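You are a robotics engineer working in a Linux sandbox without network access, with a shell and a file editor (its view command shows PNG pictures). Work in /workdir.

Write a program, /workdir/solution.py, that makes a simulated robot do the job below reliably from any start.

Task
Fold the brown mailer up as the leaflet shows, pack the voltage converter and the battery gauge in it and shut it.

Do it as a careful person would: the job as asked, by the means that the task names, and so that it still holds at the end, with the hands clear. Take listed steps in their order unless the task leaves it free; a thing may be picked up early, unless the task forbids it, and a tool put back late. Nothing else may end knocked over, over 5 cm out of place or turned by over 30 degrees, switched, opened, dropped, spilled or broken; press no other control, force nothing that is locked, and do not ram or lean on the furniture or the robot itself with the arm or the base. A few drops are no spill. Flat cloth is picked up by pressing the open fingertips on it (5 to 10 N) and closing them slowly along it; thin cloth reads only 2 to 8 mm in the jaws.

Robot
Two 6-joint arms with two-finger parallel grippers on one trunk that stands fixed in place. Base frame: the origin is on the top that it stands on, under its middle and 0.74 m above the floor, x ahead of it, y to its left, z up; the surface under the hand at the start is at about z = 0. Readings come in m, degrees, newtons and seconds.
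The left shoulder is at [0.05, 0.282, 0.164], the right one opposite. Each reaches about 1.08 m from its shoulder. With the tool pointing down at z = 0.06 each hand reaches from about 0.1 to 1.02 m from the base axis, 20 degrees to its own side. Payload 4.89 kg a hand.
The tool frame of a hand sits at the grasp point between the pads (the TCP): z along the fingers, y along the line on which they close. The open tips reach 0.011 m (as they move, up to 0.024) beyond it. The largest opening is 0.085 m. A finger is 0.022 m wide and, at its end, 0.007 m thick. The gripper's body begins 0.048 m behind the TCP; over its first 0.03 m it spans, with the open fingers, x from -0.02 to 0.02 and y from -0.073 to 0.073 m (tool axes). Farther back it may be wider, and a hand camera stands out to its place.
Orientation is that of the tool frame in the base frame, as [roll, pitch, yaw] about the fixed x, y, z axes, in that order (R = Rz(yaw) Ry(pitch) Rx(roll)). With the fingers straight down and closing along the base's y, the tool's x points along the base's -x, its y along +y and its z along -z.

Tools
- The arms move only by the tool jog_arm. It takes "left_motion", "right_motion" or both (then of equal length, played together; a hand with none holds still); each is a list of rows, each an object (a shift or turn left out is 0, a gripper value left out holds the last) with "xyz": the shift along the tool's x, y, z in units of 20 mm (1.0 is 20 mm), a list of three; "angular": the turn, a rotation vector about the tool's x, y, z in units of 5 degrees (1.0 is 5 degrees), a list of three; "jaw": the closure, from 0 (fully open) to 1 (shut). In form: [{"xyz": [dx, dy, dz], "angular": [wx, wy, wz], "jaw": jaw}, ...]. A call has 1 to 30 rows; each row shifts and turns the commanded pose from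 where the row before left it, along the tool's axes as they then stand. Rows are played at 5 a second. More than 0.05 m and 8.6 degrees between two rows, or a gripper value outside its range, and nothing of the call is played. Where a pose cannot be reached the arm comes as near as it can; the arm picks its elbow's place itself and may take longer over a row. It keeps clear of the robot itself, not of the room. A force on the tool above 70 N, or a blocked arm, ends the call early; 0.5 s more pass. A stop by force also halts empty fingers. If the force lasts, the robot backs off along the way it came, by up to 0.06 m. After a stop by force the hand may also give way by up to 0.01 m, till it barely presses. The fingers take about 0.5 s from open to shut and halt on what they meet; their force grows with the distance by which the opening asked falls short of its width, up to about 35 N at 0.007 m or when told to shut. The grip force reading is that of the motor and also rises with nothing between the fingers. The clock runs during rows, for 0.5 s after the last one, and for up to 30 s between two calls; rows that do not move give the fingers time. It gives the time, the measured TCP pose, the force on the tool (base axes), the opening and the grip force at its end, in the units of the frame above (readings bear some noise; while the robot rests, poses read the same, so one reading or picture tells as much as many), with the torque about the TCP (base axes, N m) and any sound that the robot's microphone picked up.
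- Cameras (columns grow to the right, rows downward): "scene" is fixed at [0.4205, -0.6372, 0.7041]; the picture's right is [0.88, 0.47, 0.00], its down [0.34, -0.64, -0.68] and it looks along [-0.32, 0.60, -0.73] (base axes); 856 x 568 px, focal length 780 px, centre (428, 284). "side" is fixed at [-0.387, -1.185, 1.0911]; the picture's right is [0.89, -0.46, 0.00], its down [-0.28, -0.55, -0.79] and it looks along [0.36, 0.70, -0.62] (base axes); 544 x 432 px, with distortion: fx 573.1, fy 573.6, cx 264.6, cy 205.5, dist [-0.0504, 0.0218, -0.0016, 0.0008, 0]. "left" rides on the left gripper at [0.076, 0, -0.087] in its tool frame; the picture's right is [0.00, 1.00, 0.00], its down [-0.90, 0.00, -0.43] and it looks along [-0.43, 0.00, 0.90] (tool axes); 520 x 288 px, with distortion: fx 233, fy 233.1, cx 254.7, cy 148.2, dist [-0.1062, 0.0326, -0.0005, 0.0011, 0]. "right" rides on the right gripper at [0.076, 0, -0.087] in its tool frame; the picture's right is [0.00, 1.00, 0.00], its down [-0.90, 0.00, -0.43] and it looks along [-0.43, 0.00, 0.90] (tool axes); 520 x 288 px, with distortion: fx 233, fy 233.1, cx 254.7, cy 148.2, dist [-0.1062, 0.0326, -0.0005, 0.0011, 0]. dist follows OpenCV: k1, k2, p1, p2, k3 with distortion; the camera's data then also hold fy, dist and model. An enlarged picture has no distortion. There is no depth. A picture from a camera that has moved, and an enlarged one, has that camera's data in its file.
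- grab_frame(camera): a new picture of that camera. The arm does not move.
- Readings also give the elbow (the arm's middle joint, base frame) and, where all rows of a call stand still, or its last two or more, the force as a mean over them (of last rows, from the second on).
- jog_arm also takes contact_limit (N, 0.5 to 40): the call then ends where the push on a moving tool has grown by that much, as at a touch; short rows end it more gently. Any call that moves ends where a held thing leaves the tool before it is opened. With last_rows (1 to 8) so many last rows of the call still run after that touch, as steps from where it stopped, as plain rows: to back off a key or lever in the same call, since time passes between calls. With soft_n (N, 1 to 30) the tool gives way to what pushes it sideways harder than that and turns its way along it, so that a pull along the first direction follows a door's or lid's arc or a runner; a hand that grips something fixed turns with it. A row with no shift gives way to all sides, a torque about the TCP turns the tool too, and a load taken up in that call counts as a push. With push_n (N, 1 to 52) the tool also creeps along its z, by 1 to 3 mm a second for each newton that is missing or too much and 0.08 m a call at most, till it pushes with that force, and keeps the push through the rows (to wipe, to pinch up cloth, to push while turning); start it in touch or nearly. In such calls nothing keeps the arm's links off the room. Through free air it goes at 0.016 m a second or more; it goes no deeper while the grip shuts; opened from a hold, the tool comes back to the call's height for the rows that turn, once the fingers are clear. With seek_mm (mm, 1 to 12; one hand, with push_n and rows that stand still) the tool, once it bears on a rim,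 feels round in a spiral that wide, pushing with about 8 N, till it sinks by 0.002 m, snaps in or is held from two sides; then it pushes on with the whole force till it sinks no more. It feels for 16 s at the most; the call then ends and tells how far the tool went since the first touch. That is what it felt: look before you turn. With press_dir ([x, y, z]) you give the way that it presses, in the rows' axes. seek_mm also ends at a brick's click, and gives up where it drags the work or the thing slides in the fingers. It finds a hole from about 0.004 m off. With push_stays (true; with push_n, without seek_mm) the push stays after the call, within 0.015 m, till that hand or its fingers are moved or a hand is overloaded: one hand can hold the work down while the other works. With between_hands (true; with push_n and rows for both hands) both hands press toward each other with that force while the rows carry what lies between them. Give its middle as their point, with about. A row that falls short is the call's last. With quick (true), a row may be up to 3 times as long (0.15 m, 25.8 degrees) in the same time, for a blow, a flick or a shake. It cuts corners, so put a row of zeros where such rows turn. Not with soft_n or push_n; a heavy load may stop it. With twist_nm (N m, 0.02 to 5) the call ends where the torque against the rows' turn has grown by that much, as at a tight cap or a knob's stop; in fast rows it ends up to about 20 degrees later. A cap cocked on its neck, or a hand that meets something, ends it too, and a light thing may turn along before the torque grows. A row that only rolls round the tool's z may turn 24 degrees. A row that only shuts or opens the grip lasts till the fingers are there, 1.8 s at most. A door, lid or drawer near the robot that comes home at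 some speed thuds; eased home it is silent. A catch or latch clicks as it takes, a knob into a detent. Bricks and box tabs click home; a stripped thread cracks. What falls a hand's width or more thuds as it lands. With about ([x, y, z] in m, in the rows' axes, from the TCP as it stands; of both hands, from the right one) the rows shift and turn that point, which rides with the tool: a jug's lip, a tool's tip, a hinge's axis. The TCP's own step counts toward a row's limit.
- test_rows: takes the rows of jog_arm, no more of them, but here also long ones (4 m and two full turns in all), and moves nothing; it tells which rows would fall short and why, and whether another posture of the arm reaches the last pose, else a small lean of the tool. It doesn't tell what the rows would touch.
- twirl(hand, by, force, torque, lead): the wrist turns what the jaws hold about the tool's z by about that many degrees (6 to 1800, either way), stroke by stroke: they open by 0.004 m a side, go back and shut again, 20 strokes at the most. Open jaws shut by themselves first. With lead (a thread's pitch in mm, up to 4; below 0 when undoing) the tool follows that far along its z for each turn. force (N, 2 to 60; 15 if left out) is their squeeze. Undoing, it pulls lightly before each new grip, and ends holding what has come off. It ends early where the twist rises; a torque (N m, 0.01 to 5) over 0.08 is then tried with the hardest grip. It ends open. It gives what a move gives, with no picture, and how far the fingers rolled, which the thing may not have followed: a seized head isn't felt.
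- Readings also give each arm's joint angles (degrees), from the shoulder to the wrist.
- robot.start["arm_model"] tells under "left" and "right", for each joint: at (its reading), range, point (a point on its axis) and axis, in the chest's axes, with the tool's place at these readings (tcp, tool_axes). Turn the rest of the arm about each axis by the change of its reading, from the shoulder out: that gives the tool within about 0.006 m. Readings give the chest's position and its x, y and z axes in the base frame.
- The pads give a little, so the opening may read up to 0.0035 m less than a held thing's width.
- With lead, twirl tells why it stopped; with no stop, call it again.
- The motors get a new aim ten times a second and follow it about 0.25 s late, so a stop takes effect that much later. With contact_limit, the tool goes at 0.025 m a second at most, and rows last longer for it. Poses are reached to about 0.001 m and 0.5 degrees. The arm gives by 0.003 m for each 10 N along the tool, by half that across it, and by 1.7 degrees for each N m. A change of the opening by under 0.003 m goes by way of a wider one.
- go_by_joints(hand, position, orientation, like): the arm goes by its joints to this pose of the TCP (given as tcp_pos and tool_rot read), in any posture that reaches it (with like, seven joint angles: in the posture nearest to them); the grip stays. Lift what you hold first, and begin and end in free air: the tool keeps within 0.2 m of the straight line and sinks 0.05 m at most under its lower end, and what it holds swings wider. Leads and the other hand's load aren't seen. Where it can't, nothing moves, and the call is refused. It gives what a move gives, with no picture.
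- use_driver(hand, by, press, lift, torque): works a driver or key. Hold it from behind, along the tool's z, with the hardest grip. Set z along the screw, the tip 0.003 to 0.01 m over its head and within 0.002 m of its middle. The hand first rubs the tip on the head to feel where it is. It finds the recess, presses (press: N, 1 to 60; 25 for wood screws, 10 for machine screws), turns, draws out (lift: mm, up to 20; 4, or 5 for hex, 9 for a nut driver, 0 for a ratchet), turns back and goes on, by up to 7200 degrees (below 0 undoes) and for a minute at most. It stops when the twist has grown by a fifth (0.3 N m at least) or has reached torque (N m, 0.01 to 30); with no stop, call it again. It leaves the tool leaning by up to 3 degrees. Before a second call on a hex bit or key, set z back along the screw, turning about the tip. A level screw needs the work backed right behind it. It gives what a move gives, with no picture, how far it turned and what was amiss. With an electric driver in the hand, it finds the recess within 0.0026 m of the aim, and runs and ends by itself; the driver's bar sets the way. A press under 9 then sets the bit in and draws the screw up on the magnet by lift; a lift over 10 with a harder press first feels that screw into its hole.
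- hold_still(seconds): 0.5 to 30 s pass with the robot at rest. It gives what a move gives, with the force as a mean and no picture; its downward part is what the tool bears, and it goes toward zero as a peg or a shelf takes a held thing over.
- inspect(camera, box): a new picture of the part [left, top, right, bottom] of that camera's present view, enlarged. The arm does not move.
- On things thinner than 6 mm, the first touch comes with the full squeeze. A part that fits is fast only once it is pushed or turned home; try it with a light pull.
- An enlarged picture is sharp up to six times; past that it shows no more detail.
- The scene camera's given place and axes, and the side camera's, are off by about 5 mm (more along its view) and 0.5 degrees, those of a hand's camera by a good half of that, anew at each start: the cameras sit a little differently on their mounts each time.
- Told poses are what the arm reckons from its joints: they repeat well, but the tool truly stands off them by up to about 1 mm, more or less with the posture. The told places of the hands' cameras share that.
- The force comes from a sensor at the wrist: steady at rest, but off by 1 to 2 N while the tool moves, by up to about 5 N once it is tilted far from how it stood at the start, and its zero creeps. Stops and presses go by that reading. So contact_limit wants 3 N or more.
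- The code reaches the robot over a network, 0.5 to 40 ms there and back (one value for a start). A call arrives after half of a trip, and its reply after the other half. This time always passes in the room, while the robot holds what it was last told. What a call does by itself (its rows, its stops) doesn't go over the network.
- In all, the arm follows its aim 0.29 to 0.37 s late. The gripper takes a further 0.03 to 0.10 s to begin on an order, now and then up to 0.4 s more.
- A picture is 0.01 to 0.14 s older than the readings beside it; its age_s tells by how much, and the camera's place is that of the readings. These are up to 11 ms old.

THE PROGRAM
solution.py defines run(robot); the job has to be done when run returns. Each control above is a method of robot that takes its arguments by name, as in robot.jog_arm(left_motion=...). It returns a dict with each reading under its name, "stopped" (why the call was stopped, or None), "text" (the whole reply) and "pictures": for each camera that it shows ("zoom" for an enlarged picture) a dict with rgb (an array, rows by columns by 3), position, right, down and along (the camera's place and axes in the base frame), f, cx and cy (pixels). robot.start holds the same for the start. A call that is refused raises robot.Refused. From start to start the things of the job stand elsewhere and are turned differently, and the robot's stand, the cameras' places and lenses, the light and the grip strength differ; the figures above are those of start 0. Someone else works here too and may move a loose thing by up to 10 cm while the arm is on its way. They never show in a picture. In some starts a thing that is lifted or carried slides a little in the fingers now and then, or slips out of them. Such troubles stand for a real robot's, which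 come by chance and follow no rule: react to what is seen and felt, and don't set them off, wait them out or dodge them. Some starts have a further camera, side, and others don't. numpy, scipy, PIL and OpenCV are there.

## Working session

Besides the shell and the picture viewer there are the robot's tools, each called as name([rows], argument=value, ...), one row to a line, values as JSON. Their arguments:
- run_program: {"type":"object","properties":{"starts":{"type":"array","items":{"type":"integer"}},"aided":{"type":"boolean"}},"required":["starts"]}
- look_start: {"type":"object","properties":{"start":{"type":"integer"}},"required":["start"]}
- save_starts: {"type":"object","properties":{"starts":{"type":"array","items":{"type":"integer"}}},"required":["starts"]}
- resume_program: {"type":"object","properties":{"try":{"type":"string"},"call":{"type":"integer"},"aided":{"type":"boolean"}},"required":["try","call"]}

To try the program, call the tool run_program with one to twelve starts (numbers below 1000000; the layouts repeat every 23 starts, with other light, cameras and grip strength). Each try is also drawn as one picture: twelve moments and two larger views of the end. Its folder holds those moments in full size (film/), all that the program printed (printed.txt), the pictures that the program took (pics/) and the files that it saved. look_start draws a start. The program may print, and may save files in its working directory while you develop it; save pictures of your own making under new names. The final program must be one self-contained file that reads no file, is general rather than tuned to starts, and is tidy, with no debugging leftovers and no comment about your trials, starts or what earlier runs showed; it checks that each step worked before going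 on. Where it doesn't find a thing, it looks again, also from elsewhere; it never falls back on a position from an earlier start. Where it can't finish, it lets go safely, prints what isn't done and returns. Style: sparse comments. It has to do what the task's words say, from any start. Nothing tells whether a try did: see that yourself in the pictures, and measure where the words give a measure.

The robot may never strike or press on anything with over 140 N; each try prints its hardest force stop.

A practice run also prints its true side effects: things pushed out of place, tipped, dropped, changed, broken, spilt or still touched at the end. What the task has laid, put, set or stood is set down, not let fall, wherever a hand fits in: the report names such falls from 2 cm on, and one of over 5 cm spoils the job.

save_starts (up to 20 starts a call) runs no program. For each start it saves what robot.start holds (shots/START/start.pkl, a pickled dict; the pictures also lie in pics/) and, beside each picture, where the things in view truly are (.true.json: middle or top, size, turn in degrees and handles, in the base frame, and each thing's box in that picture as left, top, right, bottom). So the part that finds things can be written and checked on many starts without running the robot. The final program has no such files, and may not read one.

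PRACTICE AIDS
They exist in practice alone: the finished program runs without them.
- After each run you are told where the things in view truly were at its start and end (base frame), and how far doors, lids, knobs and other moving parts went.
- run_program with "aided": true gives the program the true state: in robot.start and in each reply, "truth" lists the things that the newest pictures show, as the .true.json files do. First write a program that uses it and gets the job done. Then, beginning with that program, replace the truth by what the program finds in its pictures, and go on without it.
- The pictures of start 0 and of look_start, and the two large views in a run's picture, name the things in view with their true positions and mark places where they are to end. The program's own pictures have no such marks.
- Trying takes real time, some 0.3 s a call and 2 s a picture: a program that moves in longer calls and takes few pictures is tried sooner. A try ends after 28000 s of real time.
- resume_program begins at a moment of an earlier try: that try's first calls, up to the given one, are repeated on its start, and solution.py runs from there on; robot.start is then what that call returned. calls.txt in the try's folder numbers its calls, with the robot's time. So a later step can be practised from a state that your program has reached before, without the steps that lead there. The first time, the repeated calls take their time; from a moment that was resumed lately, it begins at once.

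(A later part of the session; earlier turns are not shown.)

View /workdir/v.png

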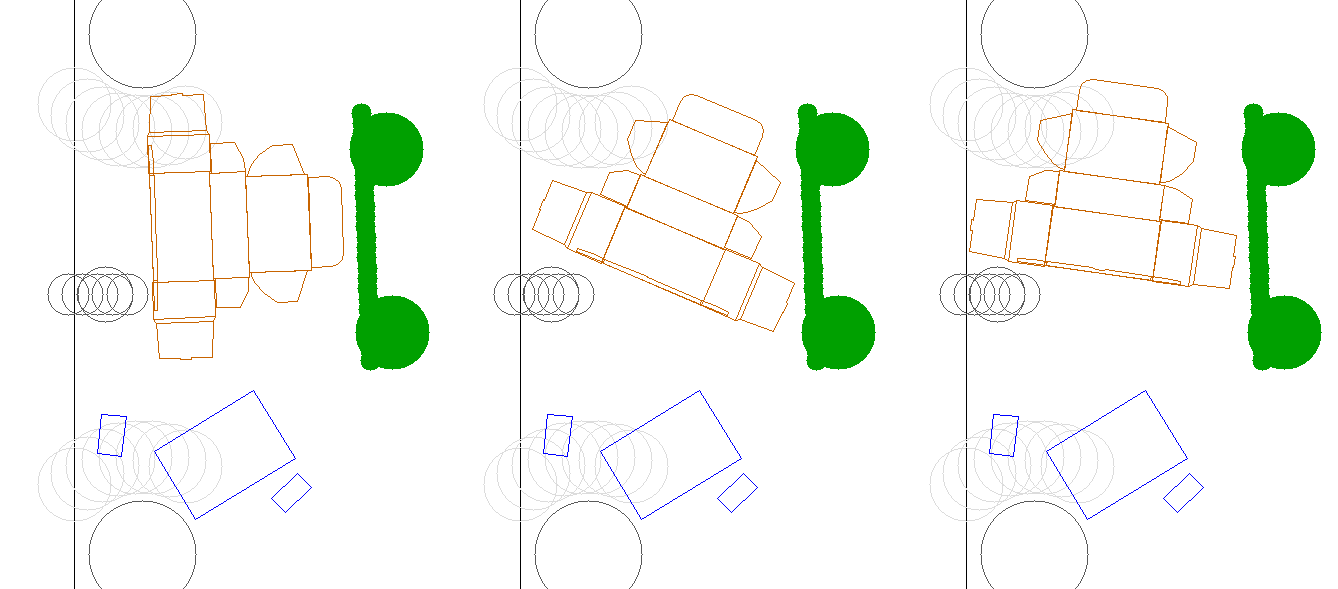

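```bash
cd /workdir; wc -l src/*.py; cat src/45_plan.py
```

```text
   291 src/10_geometry.py
   163 src/20_rig.py
   268 src/30_vision.py
   150 src/35_room.py
   236 src/40_strokes.py
   281 src/45_plan.py
   575 src/50_job.py
    73 src/dev.py
  2037 total


# ---- planning: which hand works where, and where the mailer has to lie for it

GOOD, FAIR = 0.012, 0.003  # room that is sought, and room that will do
ROUND = 400  # places that are tried in one round of the search
GIVE = vec(0, 0, 0, 0.009)  # card yields, so a hand may come that much nearer to it
WALL = ('outer', 'top', 'inner')
REST = {hand: (vec(0.46, 0.47 * s, 0.38), upright(-X), 0.0) for hand, s in SIDE.items()}
PARKED = {hand: bulk(hand, [pose]) for hand, pose in REST.items()}
SHOULDERS = np.array([(0.06 + 0.158 * cos(a), s * (0.42 + 0.158 * sin(a)), 0.164, 0.06) for s in (1, -1) for a in range(-134, -60, 10)])
STAND = np.vstack([POST, ARM_FEET, SHOULDERS, *(all_balls(hand, [pose]) for hand, pose in REST.items())])


def placed(balls, source, target):
    return np.column_stack([source.local(balls[:, :3]) @ target.R.T + target.centre, balls[:, 3]])


class Step:
    """The ways, in order of liking, to do a part of some work with the leading or the helping hand."""

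    def __init__(self, leading, paths, card, moved=NOTHING):
        self.leading, self.paths = leading, list(paths)
        self.tall = np.vstack([card[card[:, 2] > 0.1] - GIVE / 2, moved[moved[:, 2] > 0.2]])
        self.rooms = [gap(hand_balls(sampled(path))[:, PADS:], card - GIVE) for path in self.paths]

    def ways(self, leader, source, place, room, space, enough):
        """(room, path, the balls that the arm sweeps) of each way that has enough room with the mailer at a place."""
        hand, hard = leader if self.leading else OTHER[leader], np.vstack([room, placed(self.tall, source, place)])
        for path, inherent in zip(self.paths, self.rooms):
            if inherent >= enough:
                poses = [carried(pose, source, place) for pose in sampled(path)]
                free = min(inherent, clearance(hand, poses, hard, PARKED[OTHER[hand]], enough=enough))
                if free >= enough and len(space):
                    free = min(free, gap(arm_balls(hand, poses)[0], space))
                if free >= enough:
                    yield free, path, bulk(hand, sampled(poses, 6))


class Work:
    """Steps of both hands; space is where the card moves, bearing what needs the table under it, apart two sets of balls
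    (one of the mailer, one fixed) that must not meet."""

    def __init__(self, mailer, end, steps, space=NOTHING, bearing=(), apart=(NOTHING, NOTHING), hands=tuple(SIDE)):
        self.mailer, self.end, self.steps, self.space, self.apart, self.hands = mailer, end, steps, space, apart, hands
        self.bearing = np.array([(*point, 0) for point in (*(mailer.at(*corner * (0.66, 0.42, 0)) for corner in PANELS['floor'][3]), *bearing)])
        self.most = min(max(step.rooms) for step in steps)

    def choose(self, hand, place, room, bench, enough, cap):
        """The least room and a path for each step, with the mailer at this place; None if there is less than enough."""
        space = placed(self.space, self.mailer, place)
        limit = min(cap, gap(space, np.vstack([room, POST, ARM_FEET])), gap(placed(self.apart[0], self.mailer, place), self.apart[1]))
        if limit < enough or not bench.holds(placed(self.bearing, self.mailer, place), 0.012):
            return None
        ways, best = [], None
        for step in self.steps:
            ways.append(list(step.ways(hand, self.mailer, place, room, space[space[:, 2] > 0.09], enough)))
            if not ways[-1]:
                return None
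        for least, first, bodies in ways[0]:
            least, paths = min(least, limit), [first]
            for others in ways[1:]:
                most, chosen = enough - 0.001, None
                for free, path, balls in others:
                    if least >= enough and most < cap and free > most + 0.001:
                        free = min(free, gap(balls, bodies))
                        most, chosen = (free, path) if free > most + 0.001 else (most, chosen)
                least, paths = min(least, most), paths + [chosen]
            if least >= enough:
                best, enough = (least, paths), least + 0.001
        return best


def moving(mailer, panel, angles):
    """The balls of the card that rises off the table as a crease takes these angles."""
    balls = np.vstack([mailer.folded({panel: angle}).balls() for angle in angles])
    return balls[balls[:, 2] > 0.008]


def swaying(mailer):
    """The card with its back wall at either end of the range in which it stands."""
    return np.vstack([mailer.folded({'back': angle}).balls() for angle in (86, 93)])


def tipped(back):
    """With its back wall only a little up, the mailer rests on its lid."""
    return {'back': back, 'floor': -back}


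def holding(mailer, end, leans=(25, 15, 8, 0), tilt=0):
    """The helping hand pinches the front wall, sets it upright and may tilt the mailer about its own end."""
    paths, pivot, card = [], mailer.at(end * HINGE_U, 0, 0), mailer.balls(without=['front'])
    for path in front_grips(mailer, end, leans):
        erect = swung(path[-1], mailer.at(0, -HINGE_V, CARD / 2), mailer.u, mailer.folds['front'] - 89)
        paths.append(path + [erect, swung(erect, pivot, end * mailer.v, tilt)])
    tilted = np.column_stack([(card[:, :3] - pivot) @ turn(end * mailer.v, tilt).T + pivot, card[:, 3]])
    return Step(False, paths, card, tilted)


def pry_works(mailer):
    """The wall is pried up in line with the hand that holds the floor down, else the blank would turn about that hand."""
    swing, card = moving(mailer, 'front', (25, 50)), mailer.balls(without=['front'])
    for u in (0.03, -0.03, 0.06, -0.06):
        spots = [mailer.at(u, v, CARD) for v in (0.02, 0)]
        yield Work(mailer, 0, [Step(False, press_paths(spots, mailer.v), card), Step(True, pry_paths(mailer, u), card)], swing, spots)


def front_works(mailer):
    swing, card = moving(mailer, 'front', (30, 60, 90, 135)), mailer.balls(without=['front'])
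    for end in (1, -1):
        spots = [mailer.at(end * u, 0.02, CARD) for u in (-0.03, 0.03, 0.065)]
        steps = Step(False, press_paths(spots, mailer.v), np.vstack([card, swing])), Step(True, front_paths(mailer, end), card)
        yield Work(mailer, end, steps, swing)


def crease_works(mailer):
    pivot, angles = mailer.at(0, HINGE_V, CARD / 2), np.arange(5, 56, 5) + mailer.folds['floor']
    tilted = np.vstack([mailer.folded(tipped(a)).balls() for a in (20, 40, 55)])
    for end in (1, -1):
        swings = [path + [swung(path[-1], pivot, -mailer.u, max(0, a)) for a in angles] for path in front_grips(mailer, end, (0, 15, 28))]
        spots = [mailer.at(-end * u, 0.09, CARD) for u in (0.07, 0.04)]
        steps = Step(True, swings, mailer.balls(without=['front'])), Step(False, press_paths(spots, -end * mailer.u), tilted)
        yield Work(mailer, end, steps, tilted[tilted[:, 2] > 0.008], spots)


def back_works(mailer):
    height, mailer = 0.03 - 0.07 * sin(mailer.folds['floor']), mailer.folded({'floor': 0})
    swing = moving(mailer, 'back', (mailer.folds['back'], 30, 50, 70, 90, 105, 120, 135, 148))
    lid = ['back', 'lid', 'flap', *itertools.product(('wing', 'back ear'), (1, -1))]
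    for end, u in itertools.product((1, -1), (0.15, 0.18)):
        spot = mailer.at(-end * u, 0, CARD)
        steps = Step(True, back_paths(mailer, end), mailer.balls(without=lid)), Step(False, press_paths([spot], -end * mailer.u, height), swing)
        yield Work(mailer, end, steps, swing, [spot], (swaying(mailer), STAND))


def loose_ears(mailer, end):
    return [(name, end) for name in ('back ear', 'front ear') if mailer.folds[name, end] < 75]


def end_works(mailer, ends):
    for end in ends:
        ears, wall = [('back ear', end), ('front ear', end)], [(name, end) for name in WALL]
        erect, sweeps = mailer.folded({'front': 89, 'back': min(91, mailer.folds['back'])}), []
        for ear in loose_ears(mailer, end):
            sweeps.append(Step(True, sweep_paths(erect, ear, 160 if ear[0] == 'back ear' else 150), erect.balls(without=[ear])))
            erect = erect.folded({ear: 90})
        rolled = erect.folded(dict.fromkeys(wall, 90))
        steps = [holding(mailer, -end, (15, 25, 8, 0), 12 * (mailer.folds['outer', end] < 8)),
                 Step(True, roll_paths(erect, end), erect.balls(without=ears + wall)), *sweeps,
                 Step(True, flap_paths(erect.folded({'back': 85}), end, 87.5, [0]), erect.balls(without=['flap'])),
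                 Step(True, top_paths(rolled, end, 0.0815, -0.005, (0, 10), (10, 20)), rolled.balls())]
        yield Work(mailer, end, steps, moving(mailer, ('outer', end), (15, 45, 70, 90)), [mailer.at(-end * HINGE_U, 0, 0), mailer.at(end * 0.06, 0, 0)])


def wing_works(mailer, ends):
    for end in ends:
        wing = 'wing', end
        yield Work(mailer, end, [holding(mailer, -end), Step(True, sweep_paths(mailer, wing, 168), mailer.balls(without=[wing]))])


def flap_works(mailer):
    for end in (1, -1):
        yield Work(mailer, end, [holding(mailer, -end), Step(True, flap_paths(mailer, end, 90, range(0, 81, 5)), mailer.balls(without=['flap']))])


def shut_works(mailer):
    swing = moving(mailer.folded({'flap': 100}), 'lid', (0, 25, 50, 75))
    for end, seating in zip((1, -1), seat_works(mailer.folded({'lid': 90, 'flap': 90}))):
        steps = [Step(False, top_paths(mailer, -end, 0.0895, 0, (25, 15), (0, 15, 25)), swing),
                 Step(True, shut_paths(mailer, end), mailer.balls(without=['lid', 'flap', ('wing', 1), ('wing', -1)])), *seating.steps[1:]]
        yield Work(mailer, end, steps, bearing=[mailer.at(-end * 0.0895, 0, 0)])


def seat_works(mailer):
    card = mailer.balls()
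    for end in (1, -1):
        presses = press_paths([mailer.at(end * 0.02, -0.025, 0.063)], end * mailer.u, 0.045)
        steps = Step(False, top_paths(mailer, -end, 0.0895, 0, (25, 15), (0, 15, 25)), card), Step(True, square_paths(mailer, end), card), Step(True, presses, card)
        yield Work(mailer, end, steps, bearing=[mailer.at(-end * 0.0895, 0, 0)])


def best_work(works, place, room, bench, enough, cap):
    """(room, work, leading hand, paths) with the most room, or None."""
    best = None
    for work in works:
        for hand in work.hands:
            found = work.choose(hand, place, room, bench, enough, cap)
            if found:
                best, enough = (found[0], work, hand, found[1]), found[0] + 0.001
                if found[0] >= cap:
                    return best
    return best


def room_map(card, fixed, xs, ys, yaws):
    """The room round points of the card for each turn and place of a grid."""
    if not len(card):
        return np.full((len(yaws), len(xs), len(ys)), AMPLE)
    cell = (xs[1] - xs[0]) / 4
    gx, gy, gz = np.arange(xs[0] - 0.3, xs[-1] + 0.3, cell), np.arange(ys[0] - 0.3, ys[-1] + 0.3, cell), np.arange(0, card[:, 2].max() + 0.01, 0.01)
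    field = np.full((len(gz), len(gx), len(gy)), AMPLE, 'f4')
    for *middle, radius in fixed:
        i, j, k = [slice(*np.searchsorted(axis, (c - radius - AMPLE, c + radius + AMPLE))) for axis, c in zip((gx, gy, gz), middle)]
        distance = np.sqrt((gx[i, None] - middle[0]) ** 2 + (gy[j] - middle[1]) ** 2 + (gz[k, None, None] - middle[2]) ** 2)
        field[k, i, j] = np.minimum(field[k, i, j], distance - radius - CARD / 2)
    cells = [np.rint((card @ turn(Z, yaw).T + (0.3, 0.3, 0)) / (cell, cell, 0.01)).astype(int) for yaw in yaws]
    return np.array([np.min([field[k, i::4, j::4][:len(xs), :len(ys)] for i, j, k in points], 0) for points in cells])


def ways_from(mailer, bench, room):
    """Ways (lists of places) on which the mailer can slide to free places on the table; in rounds, each with the shortest first."""
    xs, ys = [c + 0.01 * np.arange(int((low - c) * 100) - 1, int((high - c) * 100) + 2)
              for c, low, high in zip(mailer.centre, np.minimum(mailer.centre[:2], (0.06, -0.24)), np.maximum(mailer.centre[:2], (0.38, 0.24)))]
    yaws = mailer.yaw + (np.arange(-180, 181, 5) if pinchable(mailer) else np.zeros(1))
    card = mailer.local((swaying(mailer) if mailer.folds['back'] > 60 else mailer.balls())[:, :3])
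    # The flat blank, and the flat end panels of the standing box, fit under the feet of the stand.
    flat = (card[:, 2] < 0.005) & (mailer.folds['front'] < 12 or mailer.folds['back'] > 60)
    rooms = np.min([room_map(card, room, xs, ys, yaws), room_map(card[~flat], STAND, xs, ys, yaws),
                    np.maximum(room_map(card[flat], STAND, xs, ys, yaws), 0.006)], 0)
    balance = mailer.local(mailer.balls()[:, :3].mean(0))
    for (k, yaw), (i, x) in itertools.product(enumerate(yaws), enumerate(xs)):
        if not bench.holds(turn(Z, yaw) @ balance + x * X, 0.028):
            rooms[k, i] = -1
    rooms = np.pad(rooms, 1, constant_values=-1)
    start = len(yaws) // 2 + 1, abs(xs - mailer.centre[0]).argmin() + 1, abs(ys - mailer.centre[1]).argmin() + 1
    moves = [(move, np.linalg.norm(move)) for move in itertools.product((-1, 0, 1), repeat=3) if any(move)]
    queue, came = [(0, start, None)], {}
    while queue:
        cost, cell, before = heapq.heappop(queue)
        if cell not in came:
            came[cell] = before
            for (k, i, j), length in moves:
                near = cell[0] + k, cell[1] + i, cell[2] + j
                # Card that starts against something may only move away from it.
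                if near not in came and rooms[near] > max(-0.5, min(0.004, max(rooms[cell] - 0.001, rooms[start] - 0.002))):
                    heapq.heappush(queue, (cost + length * (1 + 300 * max(0, GOOD - rooms[near])), near, cell))
    goals = [cell for cell in came if cell != start and rooms[cell] > min(0.007, rooms[start] - 0.001)]
    rounds = len(goals) // ROUND + 1
    for cell in itertools.chain(*(goals[first::rounds] for first in range(min(rounds, 8)))):
        way = []
        while cell:
            way.append(mailer.moved(xs[cell[1] - 1], ys[cell[2] - 1], yaws[cell[0] - 1]))
            cell = came[cell]
        yield way[::-1]


def slide_path(way, room, hops=3):
    """The first stretch of a way that one grip can do, if new grips can do the rest: (place, hand, path) or None."""
    mailer, best = way[0], (1, None, None)
    card = mailer.balls(without=['front', 'floor']) - GIVE
    card = card[card[:, 2] > 0.008] if pinchable(mailer) else NOTHING

    def free(hand, grip, place):
        poses = [carried(pose, mailer, place) for pose in grip[:2]]
        return (clearance(hand, poses, room, PARKED[OTHER[hand]], enough=0.006) >= 0.006
                and gap(all_balls(hand, poses), placed(card, mailer, place)) > GOOD)

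    for grip, hand in itertools.product(sliding_grips(mailer, unit(way[-1].centre - mailer.centre + 1e-9)), SIDE):
        count = next((n for n, place in enumerate(way) if not free(hand, grip, place)), len(way))
        best = max(best, (count, hand, grip), key=lambda b: b[0])
        if count == len(way):
            break
    count, hand, grip = best
    if grip and (count == len(way) or hops > 1 and slide_path(way[count - 1:], room, hops - 1)):
        return way[count - 1], hand, grip + [carried(grip[-1], mailer, place) for place in way[1:count]]
    return None


def find_place(works, mailer, room, bench, enough, shunned):
    """A slide toward the nearest place with good room for one of the works, else toward the best; or None."""
    best = None
    for count, way in enumerate(ways_from(mailer, bench, room)):
        if best and count >= ROUND and enough > 0.007:
            break
        found = not any(way[-1].near(other, 0.03, 20) for other in shunned) and best_work(works, way[-1], room, bench, enough, GOOD)
        slide = found and slide_path(way, room)
        if slide:
            best, enough = slide, found[0] + 0.001
            if found[0] >= min(GOOD, found[1].most) - 0.001:
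                break
    return best
```

```bash
cd /workdir; cat src/50_job.py
```

```text
# ---- the job

MIDDLE = vec(0.2, 0, 0)
SEEN = 0.13  # the least agreement of the pictures with a mailer that is where it is thought to be
STANDS_OUT = 0.4  # the least contrast of a thing with what is round it


def walls(end, *angles):
    return {(name, end): angle for name, angle in zip(WALL, angles)}


class Hands:
    """Looking, and the small moves that all steps share."""

    def __init__(self, robot):
        self.robot, self.rig = robot, Rig(robot)
        self.mounts = {hand: np.zeros(6) for hand in SIDE}
        self.mailer, self.bench, self.fixed, self.things = None, None, NOTHING, {}
        self.load, self.shunned, self.doubted = None, [], None

    def room(self, without=None):
        return np.vstack([self.fixed, *self.rig.barred] + [thing.balls(0.009, 0.011) for thing in self.things.values() if thing is not without])

    def obstacles(self):
        return np.vstack([self.room(), self.mailer.balls() if self.mailer else NOTHING])

    def travel(self, hand, pose):
        self.rig.travel(hand, pose, self.obstacles(), self.load)

    def park(self, hand):
        if np.linalg.norm(self.rig.aim[hand][0] - REST[hand][0]) > 0.01:
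            self.travel(hand, REST[hand])

    def snap(self, hand):
        picture = self.robot.grab_frame(camera=hand)['pictures'][hand]
        return View(hand, picture, np.vstack([POST, ARM_FEET, *(all_balls(h, [self.rig.aim[h]]) for h in SIDE)]), self.mounts)

    def look(self, hand, target, side, tilts, distance=0.36):
        """A picture of a point, from as near to the given side as the hand can get; None if it cannot."""
        hard, bodies = self.obstacles(), self.rig.bodies(OTHER[hand])
        ways = itertools.product((0, 25, -25, 50, -50, 85, -85, 130, -130, 180), tilts)
        for roll, tilt in sorted(ways, key=lambda way: abs(way[0]) + 3 * abs(way[1] - tilts[0])):
            pose = viewpoint(target, distance, turn(Z, roll) @ unit(side), tilt)
            if clearance(hand, [pose], hard, bodies) > 0.02 and self.rig.route(hand, pose, hard, tries=0):
                self.travel(hand, pose)
                return self.snap(hand)
        return None

    def look_round(self, target, side, tilts):
        views = []
        for hand, s in SIDE.items():
            views.append(self.look(hand, target, turn(Z, np.copysign(60, s * side[0])) @ side, tilts))
            self.park(hand)
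        return [view for view in views if view]

    def overview(self):
        views = []
        for hand, s in SIDE.items():
            for x, y, tilt in (0.2, 0.2, 0), (0.24, 0, 0), (0, 0.12, -28):
                pose = viewpoint(vec(x, y * s, 0), 0.47, -X, tilt)
                if self.rig.route(hand, pose, self.obstacles(), tries=0):
                    self.travel(hand, pose)
                    views.append(self.snap(hand))
            self.park(hand)
        return views

    def survey(self):
        paths = {}
        for hand, pose in self.rig.aim.items():
            up = shifted(pose, max(0, 0.34 - pose[0][2]) * Z)
            paths[hand] = through([pose] + around_shoulder(hand, [up] + between(up, REST[hand], 0.03), 0))
        if not self.rig.play(paths):
            raise Trouble('the hands were stopped on their way from the start')
        for side in (X, Y, -Y):
            views = self.overview()
            blank = search_mailer(views, Mailer(*MIDDLE[:2], 0), (0.22, 0.32), np.arange(-180, 180, 2.5))
            views += self.look_round(blank.at(0, 0.04, 0), side, (22, 8, 35))
            self.mailer = refine(views, blank, calibrate=list(SIDE), windows=(5, 4, 3, 2, 2))
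            if agreement(views, self.mailer) >= SEEN:
                break
        else:
            raise Trouble('the flat mailer is not in sight')
        self.bench = Bench(views)
        self.fixed = np.vstack([self.bench.leaflet_balls(), self.bench.tray.balls(0.006, 0.006, hollow=True) if self.bench.tray else NOTHING])
        self.things = {thing.size: thing for score, thing in self.bench.find_things(views, self.mailer, SIZES) if score > STANDS_OUT}

    def locate(self, scans=()):
        """Finds the mailer anew, and the angles of the creases named in scans."""
        for side in (-self.mailer.v, -self.mailer.v, self.mailer.u, -self.mailer.u, self.mailer.v):
            standing = self.mailer.folds['back'] > 60
            views = self.look_round(self.mailer.at(0, 0.02, 0.05 if standing else 0.02), side, (40, 30, 20, 8) if standing else (30, 20, 8))
            if views:
                found = find_mailer(views, self.mailer, scans)
                if agreement(views, found) < SEEN + 0.03:
                    found = find_mailer(views, found, scans, swing=180)
                if agreement(views, found) >= SEEN:
                    before, self.mailer = self.mailer, found
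                    if found.near(before, 0.015, 10):
                        return views
        raise Trouble('the mailer is not in sight')

    def approach(self, hand, pose, follower=None):
        """Goes to a pose over the mailer and makes sure that it still lies there.

        The other hand goes ahead to its own pose if it could not get past afterwards."""
        if follower and not self.rig.route(OTHER[hand], follower, self.obstacles(), tries=0, bodies=bulk(hand, [pose])):
            self.travel(OTHER[hand], follower)
        self.travel(hand, pose)
        self.confirm(hand)

    def confirm(self, hand):
        if self.doubted and self.doubted.near(self.mailer, 0.004, 2):
            self.doubted = None
            return
        views = [self.snap(hand)]
        found = find_mailer(views, self.mailer)
        if agreement(views, found) < 0.6 * SEEN or not found.near(self.mailer, 0.006, 4):
            self.doubted = self.mailer
            raise Trouble('the mailer does not lie where it was')

    def touch_down(self, hand, path):
        self.rig.move(hand, path[1])
        if not self.rig.touch(hand, -0.016 * Z):
            raise Trouble('the hand met nothing on its way down')

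    def hold_down(self, hand, path, force, follower):
        self.approach(hand, path[0], follower)
        self.touch_down(hand, path)
        self.rig.press(hand, force)

    def pinch(self, hand, path):
        self.rig.move(hand, path[1], step=0.006, contact_limit=12)
        self.rig.grip(hand, 1)
        if not 0.001 < self.rig.opening(hand) < 0.006:
            raise Trouble('the fingers did not close on the card')

    def draw_back(self, hand, distance=0.055):
        """Lets go of what the hand pinches or presses on."""
        rig = self.rig
        if rig.aim[hand][2] > 0.9 and rig.opening(hand) > 0.001:
            rig.grip(hand, jaw_for(0.03))
        rig.move(hand, shifted(rig.aim[hand], -distance * rig.aim[hand][1][:, 2]), step=0.02)
        rig.resync(hand)

    def clear_off(self):
        """Takes both hands away from the mailer."""
        for hand in SIDE:
            if gap(hand_balls([self.rig.aim[hand]]), self.obstacles()) < 0.008:
                self.draw_back(hand)
        for hand in sorted(SIDE, key=lambda h: not self.rig.route(h, REST[h], self.obstacles(), tries=0)):
            self.park(hand)

    def arrange(self, make_works):
        """Slides the mailer to where one of the works can be done: (work, leading hand, paths)."""
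        for need in (GOOD - 0.003 if pinchable(self.mailer) else FAIR, FAIR, FAIR, FAIR, 0):
            works, room = list(make_works(self.mailer)), self.room()
            best = not any(self.mailer.near(place, 0.03, 20) for place in self.shunned) and best_work(works, self.mailer, room, self.bench, 0, 0.02)
            if best and best[0] >= min(need, best[1].most - 0.002):
                break
            move = find_place(works, self.mailer, room, self.bench, best[0] + 0.002 if best else FAIR, self.shunned)
            if not move:
                break
            self.slide(*move)
            best = None
        if not best:
            raise Trouble('the hands find no room to work')
        return best[1:]

    def slide(self, place, hand, path):
        rig = self.rig
        self.approach(hand, path[0])
        if pinchable(self.mailer):
            self.pinch(hand, path)
            self.mailer = place
            rig.move(hand, *path[2:], step=0.015, swing=4, carrying=True)
        else:
            self.touch_down(hand, path)
            self.mailer, start = place, shifted(rig.aim[hand], 0.001 * Z)
            rig.move(hand, start, *[shifted(pose, (start[0] - pose[0])[2] * Z) for pose in (path[2], path[-1])], step=0.006)
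            rig.move(hand, shifted(rig.aim[hand], path[0][0] - path[2][0]), step=0.01)
        self.draw_back(hand)
        self.locate()


class Job(Hands):
    def __init__(self, robot):
        super().__init__(robot)
        self.packed, self.counted, self.seated = {}, False, False

    def angle(self, name):
        return self.mailer.folds[name]

    def open_ends(self):
        return [end for end in (1, -1) if self.angle(('outer', end)) < 80]

    def expect(self, folds):
        self.mailer = self.mailer.folded(folds)

    def settled_force(self, hand, path):
        self.rig.play({hand: path + path[-1:] * 2})
        return self.rig.force(hand)

    def pry_front(self):
        """Raises the flat front wall by rubbing a fingertip up its edge, pressed toward the crease."""
        _, hand, (press, (pose, *_)) = self.arrange(pry_works)
        rig, out, R = self.rig, -self.mailer.v, pose[1]
        hinge = self.mailer.at(self.mailer.local(pose[0])[0], -HINGE_V, CARD / 2)
        self.hold_down(OTHER[hand], press, 32, pose)
        self.travel(hand, pose)
        ground = rig.aim[hand][0][2] - reach_of(1) if rig.touch(hand, -0.012 * Z, step=0.0015) else 0
        if rig.force(OTHER[hand])[2] < 20:
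            rig.press(OTHER[hand], 32)
        zero = self.settled_force(hand, [(vec(*pose[0][:2], ground + 0.0008 + reach_of(1)), R, 1)])
        if not rig.touch(hand, -0.016 * out, step=0.001):
            raise Trouble("the finger did not meet the front wall's edge")
        tip = rig.aim[hand][0] + R @ tip_corner(R, 1, -out) - hinge
        radius, low = tip @ out, np.degrees(np.arctan2(tip[2], tip @ out))
        force, done = self.settled_force(hand, [rig.aim[hand]]) - zero, 0
        for angle in (0, 0, 8, 16, 26, 38, 50):
            radius -= np.clip((12.5 - force @ (cos(done) * out + sin(done) * Z)) / 3500, -0.002, 0.003)
            arc = [tip_at(hinge + radius * (cos(a) * out + sin(a) * Z), R, -out) for a in np.linspace(done, angle, 4) + low]
            force, done = self.settled_force(hand, arc) - zero, angle
            if angle and np.linalg.norm(force) < 3:
                raise Trouble("the finger lost the front wall's edge")
        rig.move(hand, shifted(rig.aim[hand], 0.028 * out), step=0.005)
        self.expect({'front': 17})

    def fold_front(self):
        _, hand, (press, stroke) = self.arrange(front_works)
        self.hold_down(OTHER[hand], press, 32, stroke[0])
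        self.travel(hand, stroke[0])
        self.rig.move(hand, *stroke, step=0.01)
        self.expect({'front': 77})
        self.rig.wait(10)
        self.rig.move(hand, *stroke[:9:-1], shifted(stroke[9], -0.02 * self.mailer.v))

    def crease_back(self):
        """With the back wall held down, lifts the floor by the front wall, so that the lid then stands off the table."""
        _, hand, (swing, press) = self.arrange(crease_works)
        self.approach(hand, swing[0], press[0])
        self.pinch(hand, swing)
        self.travel(OTHER[hand], press[0])
        self.touch_down(OTHER[hand], press)
        self.rig.press(OTHER[hand], 25)
        self.rig.move(hand, *swing[2:], step=0.01, swing=4)
        self.rig.wait(2)
        self.rig.move(hand, *swing[:5:-1], step=0.01, swing=4)
        self.expect(tipped(21))

    def fold_back(self):
        _, hand, (stroke, press) = self.arrange(back_works)
        self.hold_down(OTHER[hand], press, 35, stroke[0])
        self.expect({'floor': 0})
        self.travel(hand, stroke[0])
        self.rig.move(hand, *stroke[:7], step=0.012)
        self.rig.move(hand, *stroke[7:37], step=0.02)
        self.expect({'back': 94, 'front': 69, ('back ear', 1): -33, ('back ear', -1): -33})
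        self.rig.move(hand, *stroke[37:46], step=0.004)
        self.rig.wait(20)
        self.rig.move(hand, *stroke[46:])

    def sweep(self, hand, panel, path, rest):
        self.travel(hand, path[0])
        self.rig.move(hand, *path[:-9], step=0.01)
        self.expect({panel: rest})
        self.rig.wait(4)
        self.rig.move(hand, *path[-9:])

    def hold_front(self, hand, path):
        self.approach(hand, path[0])
        self.pinch(hand, path)
        self.rig.move(hand, path[3])
        self.expect({'front': 89, 'back': min(91, self.angle('back'))})

    def close_end(self):
        """Folds both ears in, rolls the end panel over them and presses its tab home."""
        work, hand, (hold, roll, *sweeps, flap, seat) = self.arrange(lambda mailer: end_works(mailer, self.open_ends()))
        rig, helper, end = self.rig, OTHER[hand], work.end
        ears = loose_ears(self.mailer, end)
        self.hold_front(helper, hold)
        for ear, path in zip(ears, sweeps):
            self.sweep(hand, ear, path, 88)
        # Leaning outward, the back wall would lift its ear into the rolled wall's way; leaning inward, its wing.
        self.travel(hand, flap[0])
        self.pinch(hand, flap)
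        rig.move(hand, flap[2])
        self.expect({'back': 87.5})
        self.draw_back(hand)
        view = ears and self.look(hand, self.mailer.at(end * EAR_U, 0, 0.04), -self.mailer.v, (22, 8, 35), 0.3)
        if view:
            seen = fit_mailer([view], self.mailer, [scan(ear, -40, 110, 5) for ear in ears])
            self.expect({ear: seen.folds[ear] for ear in ears})
        if any(self.angle(ear) < 68 for ear in ears):
            raise Trouble('an ear is not folded in')
        self.travel(hand, roll[0])
        clicks = rig.clicks
        rig.move(helper, hold[4], swing=3)
        rig.move(hand, roll[1], step=0.015)
        rig.move(helper, hold[3], swing=2)
        rig.move(hand, *roll[1:], step=0.008)
        self.expect(walls(end, 51, 35, 71))
        locked = any(self.lock_tab(hand, roll[-4:], clicks) for _ in range(2))
        self.draw_back(hand, 0.06)
        if not locked:
            raise Trouble("the wall's tab did not click home")
        self.expect({**walls(end, 90, 85, 95), ('front ear', end): 90, ('back ear', end): 90})
        self.travel(hand, seat[0])
        rig.move(hand, seat[1])
        rig.touch(hand, -0.014 * Z, force=12, step=0.001)
        self.draw_back(hand, 0.03)

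    def lock_tab(self, hand, closing, clicks):
        """Strokes down the rolled wall with a light squeeze, which draws the inner wall's tab into its slot."""
        rig = self.rig
        if rig.aim[hand][0][2] < closing[-1][0][2] - 0.002:
            rig.grip(hand, closing[0][2])
            rig.move(hand, *closing, step=0.008)
        rig.grip(hand, jaw_for(0.0055), 3)
        for _ in range(8):
            if rig.clicks == clicks and rig.force(hand)[2] < 42:
                rig.play({hand: [shifted(rig.aim[hand], -0.003 * Z)] * 2})
        rig.move(hand, shifted(rig.aim[hand], (rig.measured(hand)[0][2] - rig.aim[hand][0][2]) * Z), step=0.003)
        return rig.clicks > clicks

    def end_scans(self):
        scans = []
        for end in self.open_ends():
            curls = itertools.product(range(0, 61, 10), ((0, 0), (15, 25), (35, 71)))
            scans.append([walls(end, outer, *curl) for outer, curl in curls] + [walls(end, 90, 85, 95)])
            scans += [scan((name, end), -40, 110, 5) for name in ('front ear', 'back ear')]
        return scans

    def bend_wing(self):
        ends = [end for end in (1, -1) if self.angle(('wing', end)) < 87]
        work, hand, (hold, path) = self.arrange(lambda mailer: wing_works(mailer, ends))
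        self.hold_front(OTHER[hand], hold)
        self.sweep(hand, ('wing', work.end), path, 93)

    def bend_flap(self):
        _, hand, (hold, path) = self.arrange(flap_works)
        self.hold_front(OTHER[hand], hold)
        self.travel(hand, path[0])
        self.pinch(hand, path)
        self.rig.move(hand, *path[2:])
        self.expect({'back': 89, 'flap': 39})
        self.rig.wait(3)
        self.rig.move(hand, *path[-2:-10:-1])
        self.draw_back(hand)

    def tucked(self):
        return self.angle('lid') > 66 and self.angle('flap') > 76

    def shut_lid(self):
        return self.seat_lid() if self.tucked() else self.tuck_lid()

    def tuck_lid(self):
        self.seated = False
        _, hand, (press, stroke, *_) = self.arrange(shut_works)
        self.hold_down(OTHER[hand], press, 30, stroke[0])
        self.travel(hand, stroke[0])
        for first in range(0, len(stroke), 4):
            if not self.rig.go(hand, *stroke[first:first + 4], step=0.005, contact_limit=25):
                self.rig.move(hand, *stroke[first::-1])
                raise Trouble('the lid jams')
        self.expect({'lid': 89, 'flap': 90})
        self.rig.touch(hand, -0.012 * Z, force=12)
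        self.rig.wait(4)

    def seat_lid(self):
        """The flap holds only against an upright front wall: squares that, presses the lid home and feels whether it stays."""
        _, hand, (hold, square, press) = self.arrange(seat_works)
        rig = self.rig
        self.hold_down(OTHER[hand], hold, 30, square[0])
        self.travel(hand, square[0])
        rig.move(hand, square[1])
        rig.touch(hand, square[2][0] - square[1][0], force=6, step=0.0015)
        rig.move(hand, square[0])
        self.travel(hand, press[0])
        rig.go(hand, shifted(press[2], -0.012 * Z), step=0.003, contact_limit=12)
        rig.wait(6)
        rig.move(hand, press[0], step=0.01)
        rig.wait(6)
        free, close = [self.settled_force(hand, between(rig.aim[hand], shifted(press[2], z * Z), 0.005))[2] for z in (0.025, 0.002)]
        self.seated = close - free < 1

    def grips_on(self, thing, hard, enough, slants=(0,)):
        """(room, hand, grip) of each grip on a block that has enough room."""
        grips = itertools.product(SIDE, thing_grips(thing, slants))
        rated = [(clearance(hand, grip, hard, PARKED[OTHER[hand]], enough=enough), hand, grip) for hand, grip in grips]
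        return [entry for entry in rated if entry[0] >= enough]

    def transfer(self, thing, spots, height):
        """The roomiest way to take a block to one of the spots: (hand, grip, spot)."""
        others = np.vstack([self.room(thing), self.mailer.balls()])
        hard = others[others[:, 2] > 0.004] - GIVE
        for enough, slants, tries in (FAIR, (0,), 0), (FAIR, (10, -10), 0), (0.001, (0, 10, -10), TRIES):
            ways = []
            for room, hand, grip in self.grips_on(thing, hard, enough, slants):
                rooms = [min(room, 0.015, clearance(hand, set_down(grip[1], thing, spot, height), hard, PARKED[OTHER[hand]], enough=enough)) for spot in spots]
                ways += [(rooms[k], hand, grip, spots[k]) for k in np.argsort(np.negative(rooms), kind='stable')[:2] if rooms[k] >= enough]
            for _, hand, grip, spot in sorted(ways, key=lambda way: -way[0])[:12 if tries else None]:
                if (self.rig.route(hand, grip[0], self.obstacles(), tries=tries)
                        and self.rig.route(hand, set_down(grip[1], thing, spot, height)[0], others, thing.load(grip[1]), tries, grip[0])):
                    return hand, grip, spot
        raise Cramped('no hand can take the thing there')

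    def carry_thing(self, thing, spots, height):
        """Takes a block to the best of the spots and returns that spot."""
        rig = self.rig
        hand, grip, spot = self.transfer(thing, spots, height)
        self.travel(hand, grip[0])
        self.check_thing(hand, thing)
        held = self.grasp(hand, thing, grip[1])
        self.load = thing.load(held)
        over, down = [(*pose[:2], 1.0) for pose in set_down(held, thing, spot, height)]
        try:
            rig.move(hand, (*grip[0][:2], 1.0), step=0.02, carrying=True)
            self.travel(hand, over)
            if self.in_mailer(spot):
                self.confirm(hand)
            if rig.go(hand, shifted(down, 0.012 * Z), step=0.005, contact_limit=6, carrying=True):
                rig.touch(hand, -0.02 * Z, force=4, step=0.0015)
            if rig.opening(hand) < 0.01:
                raise Trouble('the thing slipped from the fingers')
            if rig.aim[hand][0][2] > down[0][2] + 0.028:
                raise Trouble('the thing met something on its way down')
        except Trouble:
            if rig.opening(hand) > 0.01:
                rig.move(hand, shifted(rig.aim[hand], 0.03 * Z), carrying=True)
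                self.travel(hand, (*grip[0][:2], 1.0))
                rig.touch(hand, held[0] - grip[0][0] - 0.008 * Z, force=4, step=0.003)
            raise
        finally:
            rig.grip(hand, jaw_for(rig.opening(hand) + 0.009))
            self.load = None
            rig.move(hand, shifted(rig.aim[hand], max(0, over[0][2] - rig.aim[hand][0][2]) * Z), step=0.02)
        return spot

    def check_thing(self, hand, thing):
        """Makes sure from close by that a block still lies where it did, unless it has only just been found."""
        counted, self.counted = self.counted, False
        (score, seen), = self.bench.find_things([self.snap(hand)], self.mailer, [thing.size], thing.centre, (0.06, 0.06), 0.001)
        shift = abs((seen.centre - thing.centre) @ turn(Z, thing.yaw))
        if not counted and (score < STANDS_OUT or shift[0] > 0.01 or shift[1] > 0.005 or abs(wrap(seen.yaw - thing.yaw, 180)) > 12):
            del self.things[thing.size]
            raise Trouble('a thing does not lie where it was')

    def grasp(self, hand, thing, pose):
        rig = self.rig
        del self.things[thing.size]
        rig.move(hand, shifted(pose, 0.022 * Z), step=0.005, contact_limit=10)
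        if rig.touch(hand, -0.022 * Z, force=5):
            if rig.aim[hand][0][2] > pose[0][2] + 0.008:
                rig.move(hand, shifted(pose, 0.06 * Z))
                raise Trouble('a finger came down on the thing')
            rig.move(hand, shifted(rig.aim[hand], 0.002 * Z))
        held = rig.aim[hand]
        rig.grip(hand, 1)
        if not 0.012 < rig.opening(hand) < 0.045:
            rig.grip(hand, pose[2])
            rig.move(hand, shifted(pose, 0.06 * Z))
            raise Trouble('the fingers did not close on the thing')
        return held

    def in_mailer(self, thing):
        u, v, _ = self.mailer.local(thing.centre)
        return not self.open_ends() and abs(u) < HINGE_U and abs(v) < HINGE_V

    def take_stock(self):
        """Searches for the things that are not accounted for; packed holds how far along the mailer those in it lie."""
        def near():
            return self.look_round(self.mailer.at(0, 0, 0.01), -self.mailer.v, (8, 0, 22))

        views = []
        for search in (near, self.overview):
            if len(self.things) + len(self.packed) == 2:
                return
            views += search()
            for score, thing in self.bench.find_things(views, self.mailer, SIZES):
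                if score > STANDS_OUT and thing.size not in (*self.things, *self.packed):
                    if self.in_mailer(thing):
                        self.packed[thing.size] = self.mailer.local(thing.centre)[0]
                    elif search is not near:
                        self.things[thing.size], self.counted = thing, True
        if len(self.things) + len(self.packed) < 2:
            raise Trouble('the converter or the gauge is not in sight')

    def in_the_way(self):
        card, tray = self.mailer.balls(), self.bench.tray
        return [thing for thing in self.things.values() if not (tray and tray.covers(thing.centre))
                and (np.linalg.norm(thing.centre - MIDDLE) < 0.215 or gap(thing.balls(0.009, 0.009), card) < 0.025)]

    def clear_place(self):
        self.take_stock()
        if self.in_the_way():
            self.put_aside(self.in_the_way()[0])

    def put_aside(self, thing):
        others = np.vstack([self.room(thing), self.mailer.balls(), POST, ARM_FEET])
        grid = itertools.product(np.arange(0.1, 0.36, 0.02), np.sign(thing.centre[1]) * np.arange(0.2, 0.37, 0.02), range(0, 360, 45))
        spots = [Block((x, y), yaw, thing.length, thing.width) for x, y, yaw in grid if self.bench.holds(vec(x, y), 0.05)]
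        spots = [spot for spot in spots if np.linalg.norm(spot.centre - MIDDLE) > 0.23 and gap(spot.balls(0.009, 0.009, 0.02), others) > 0.02]
        spots.sort(key=lambda spot: np.linalg.norm(spot.centre - vec(0.27, np.sign(spot.centre[1]) * 0.3, 0)))
        self.things[thing.size] = self.carry_thing(thing, spots[:40], 0.04)

    def pack(self):
        self.take_stock()
        if not self.things:
            return
        thing, ends = self.things[max(self.things)], [-np.copysign(1, u) for u in self.packed.values()] or [1, -1]
        grips = [(hand, grip) for _, hand, grip in self.grips_on(thing, self.room(thing) - GIVE, GOOD) if self.rig.route(hand, grip[0], self.obstacles(), tries=0)]

        def works(mailer):
            card = mailer.balls(without=['floor'])
            for hand, grip in grips:
                step = Step(True, [set_down(grip[1], thing, slot, 0.08) for slot in slots(mailer, thing, ends)], card)
                if max(step.rooms) >= FAIR:
                    yield Work(mailer, 0, [step], apart=(card, all_balls(hand, grip)), hands=[hand])

        if not any(works(self.mailer)):
            return self.put_aside(thing)
        self.arrange(works)
        self.carry_thing(thing, slots(self.mailer, thing, ends), 0.08)

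    def steps(self):
        """In order: what is to be done, how, whether it is done, and the creases to read afterwards."""
        wings = ('wing', 1), ('wing', -1)
        backs = [tipped(angle) for angle in np.arange(0, 40, 1.5)] + [{'back': angle, 'floor': 0} for angle in np.arange(26, 106, 2)]
        lids = [{'lid': angle, 'flap': flap} for angle in range(0, 90, 4) for flap in (40, 65)]
        lids += [{'lid': angle, 'flap': 180 - angle} for angle in range(68, 94, 2)]
        return [('clearing the work place', self.clear_place, lambda: len(self.things) == 2 and not self.in_the_way(), None),
                ('prying up the front wall', self.pry_front, lambda: self.angle('front') > 12, lambda: [scan('front', 0, 40, 3)]),
                ('folding the front wall', self.fold_front, lambda: self.angle('front') > 62, lambda: [scan('front', 0, 100, 4)]),
                ('creasing the back wall', self.crease_back, lambda: self.angle('back') > 10, lambda: [backs]),
                ('folding the back wall', self.fold_back, lambda: self.angle('back') > 82, lambda: [backs]),
                ('rolling the ends', self.close_end, lambda: not self.open_ends(), self.end_scans),
                ('packing', self.pack, lambda: len(self.packed) == 2, list),
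                ('bending the wings', self.bend_wing, lambda: min(map(self.angle, wings)) > 86, lambda: [scan(wing, 0, 110, 4) for wing in wings]),
                ('bending the tuck flap', self.bend_flap, lambda: self.angle('flap') > 25, lambda: [scan('flap', -24, 70, 4)]),
                ('shutting the lid', self.shut_lid, lambda: self.seated and self.tucked() and self.angle('lid') > 84, lambda: [lids])]

    def do(self, name, step, done, scans):
        self.shunned, self.rig.barred = [], []
        for _ in range(8):
            if done():
                return
            failed = False
            try:
                step()
            except Trouble as trouble:
                print(f'{name}: {trouble}')
                self.shunned += [self.mailer] * isinstance(trouble, Cramped)
                failed = True
            self.clear_off()
            if scans or failed:
                self.locate(scans() if scans else ())
        if not done():
            raise Trouble(f'{name} did not work')


def run(robot):
    job = Job(robot)
    steps = job.steps()
    try:
        job.survey()
        while steps:
            job.do(*steps[0])
            del steps[0]
        print('The mailer is folded, packed and shut.')
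    except (Trouble, robot.Refused) as trouble:
        print(f"Stopped, since {trouble}. Not done: {', '.join(step[0] for step in steps)}.")
        with contextlib.suppress(Trouble, robot.Refused):
            job.clear_off()
```

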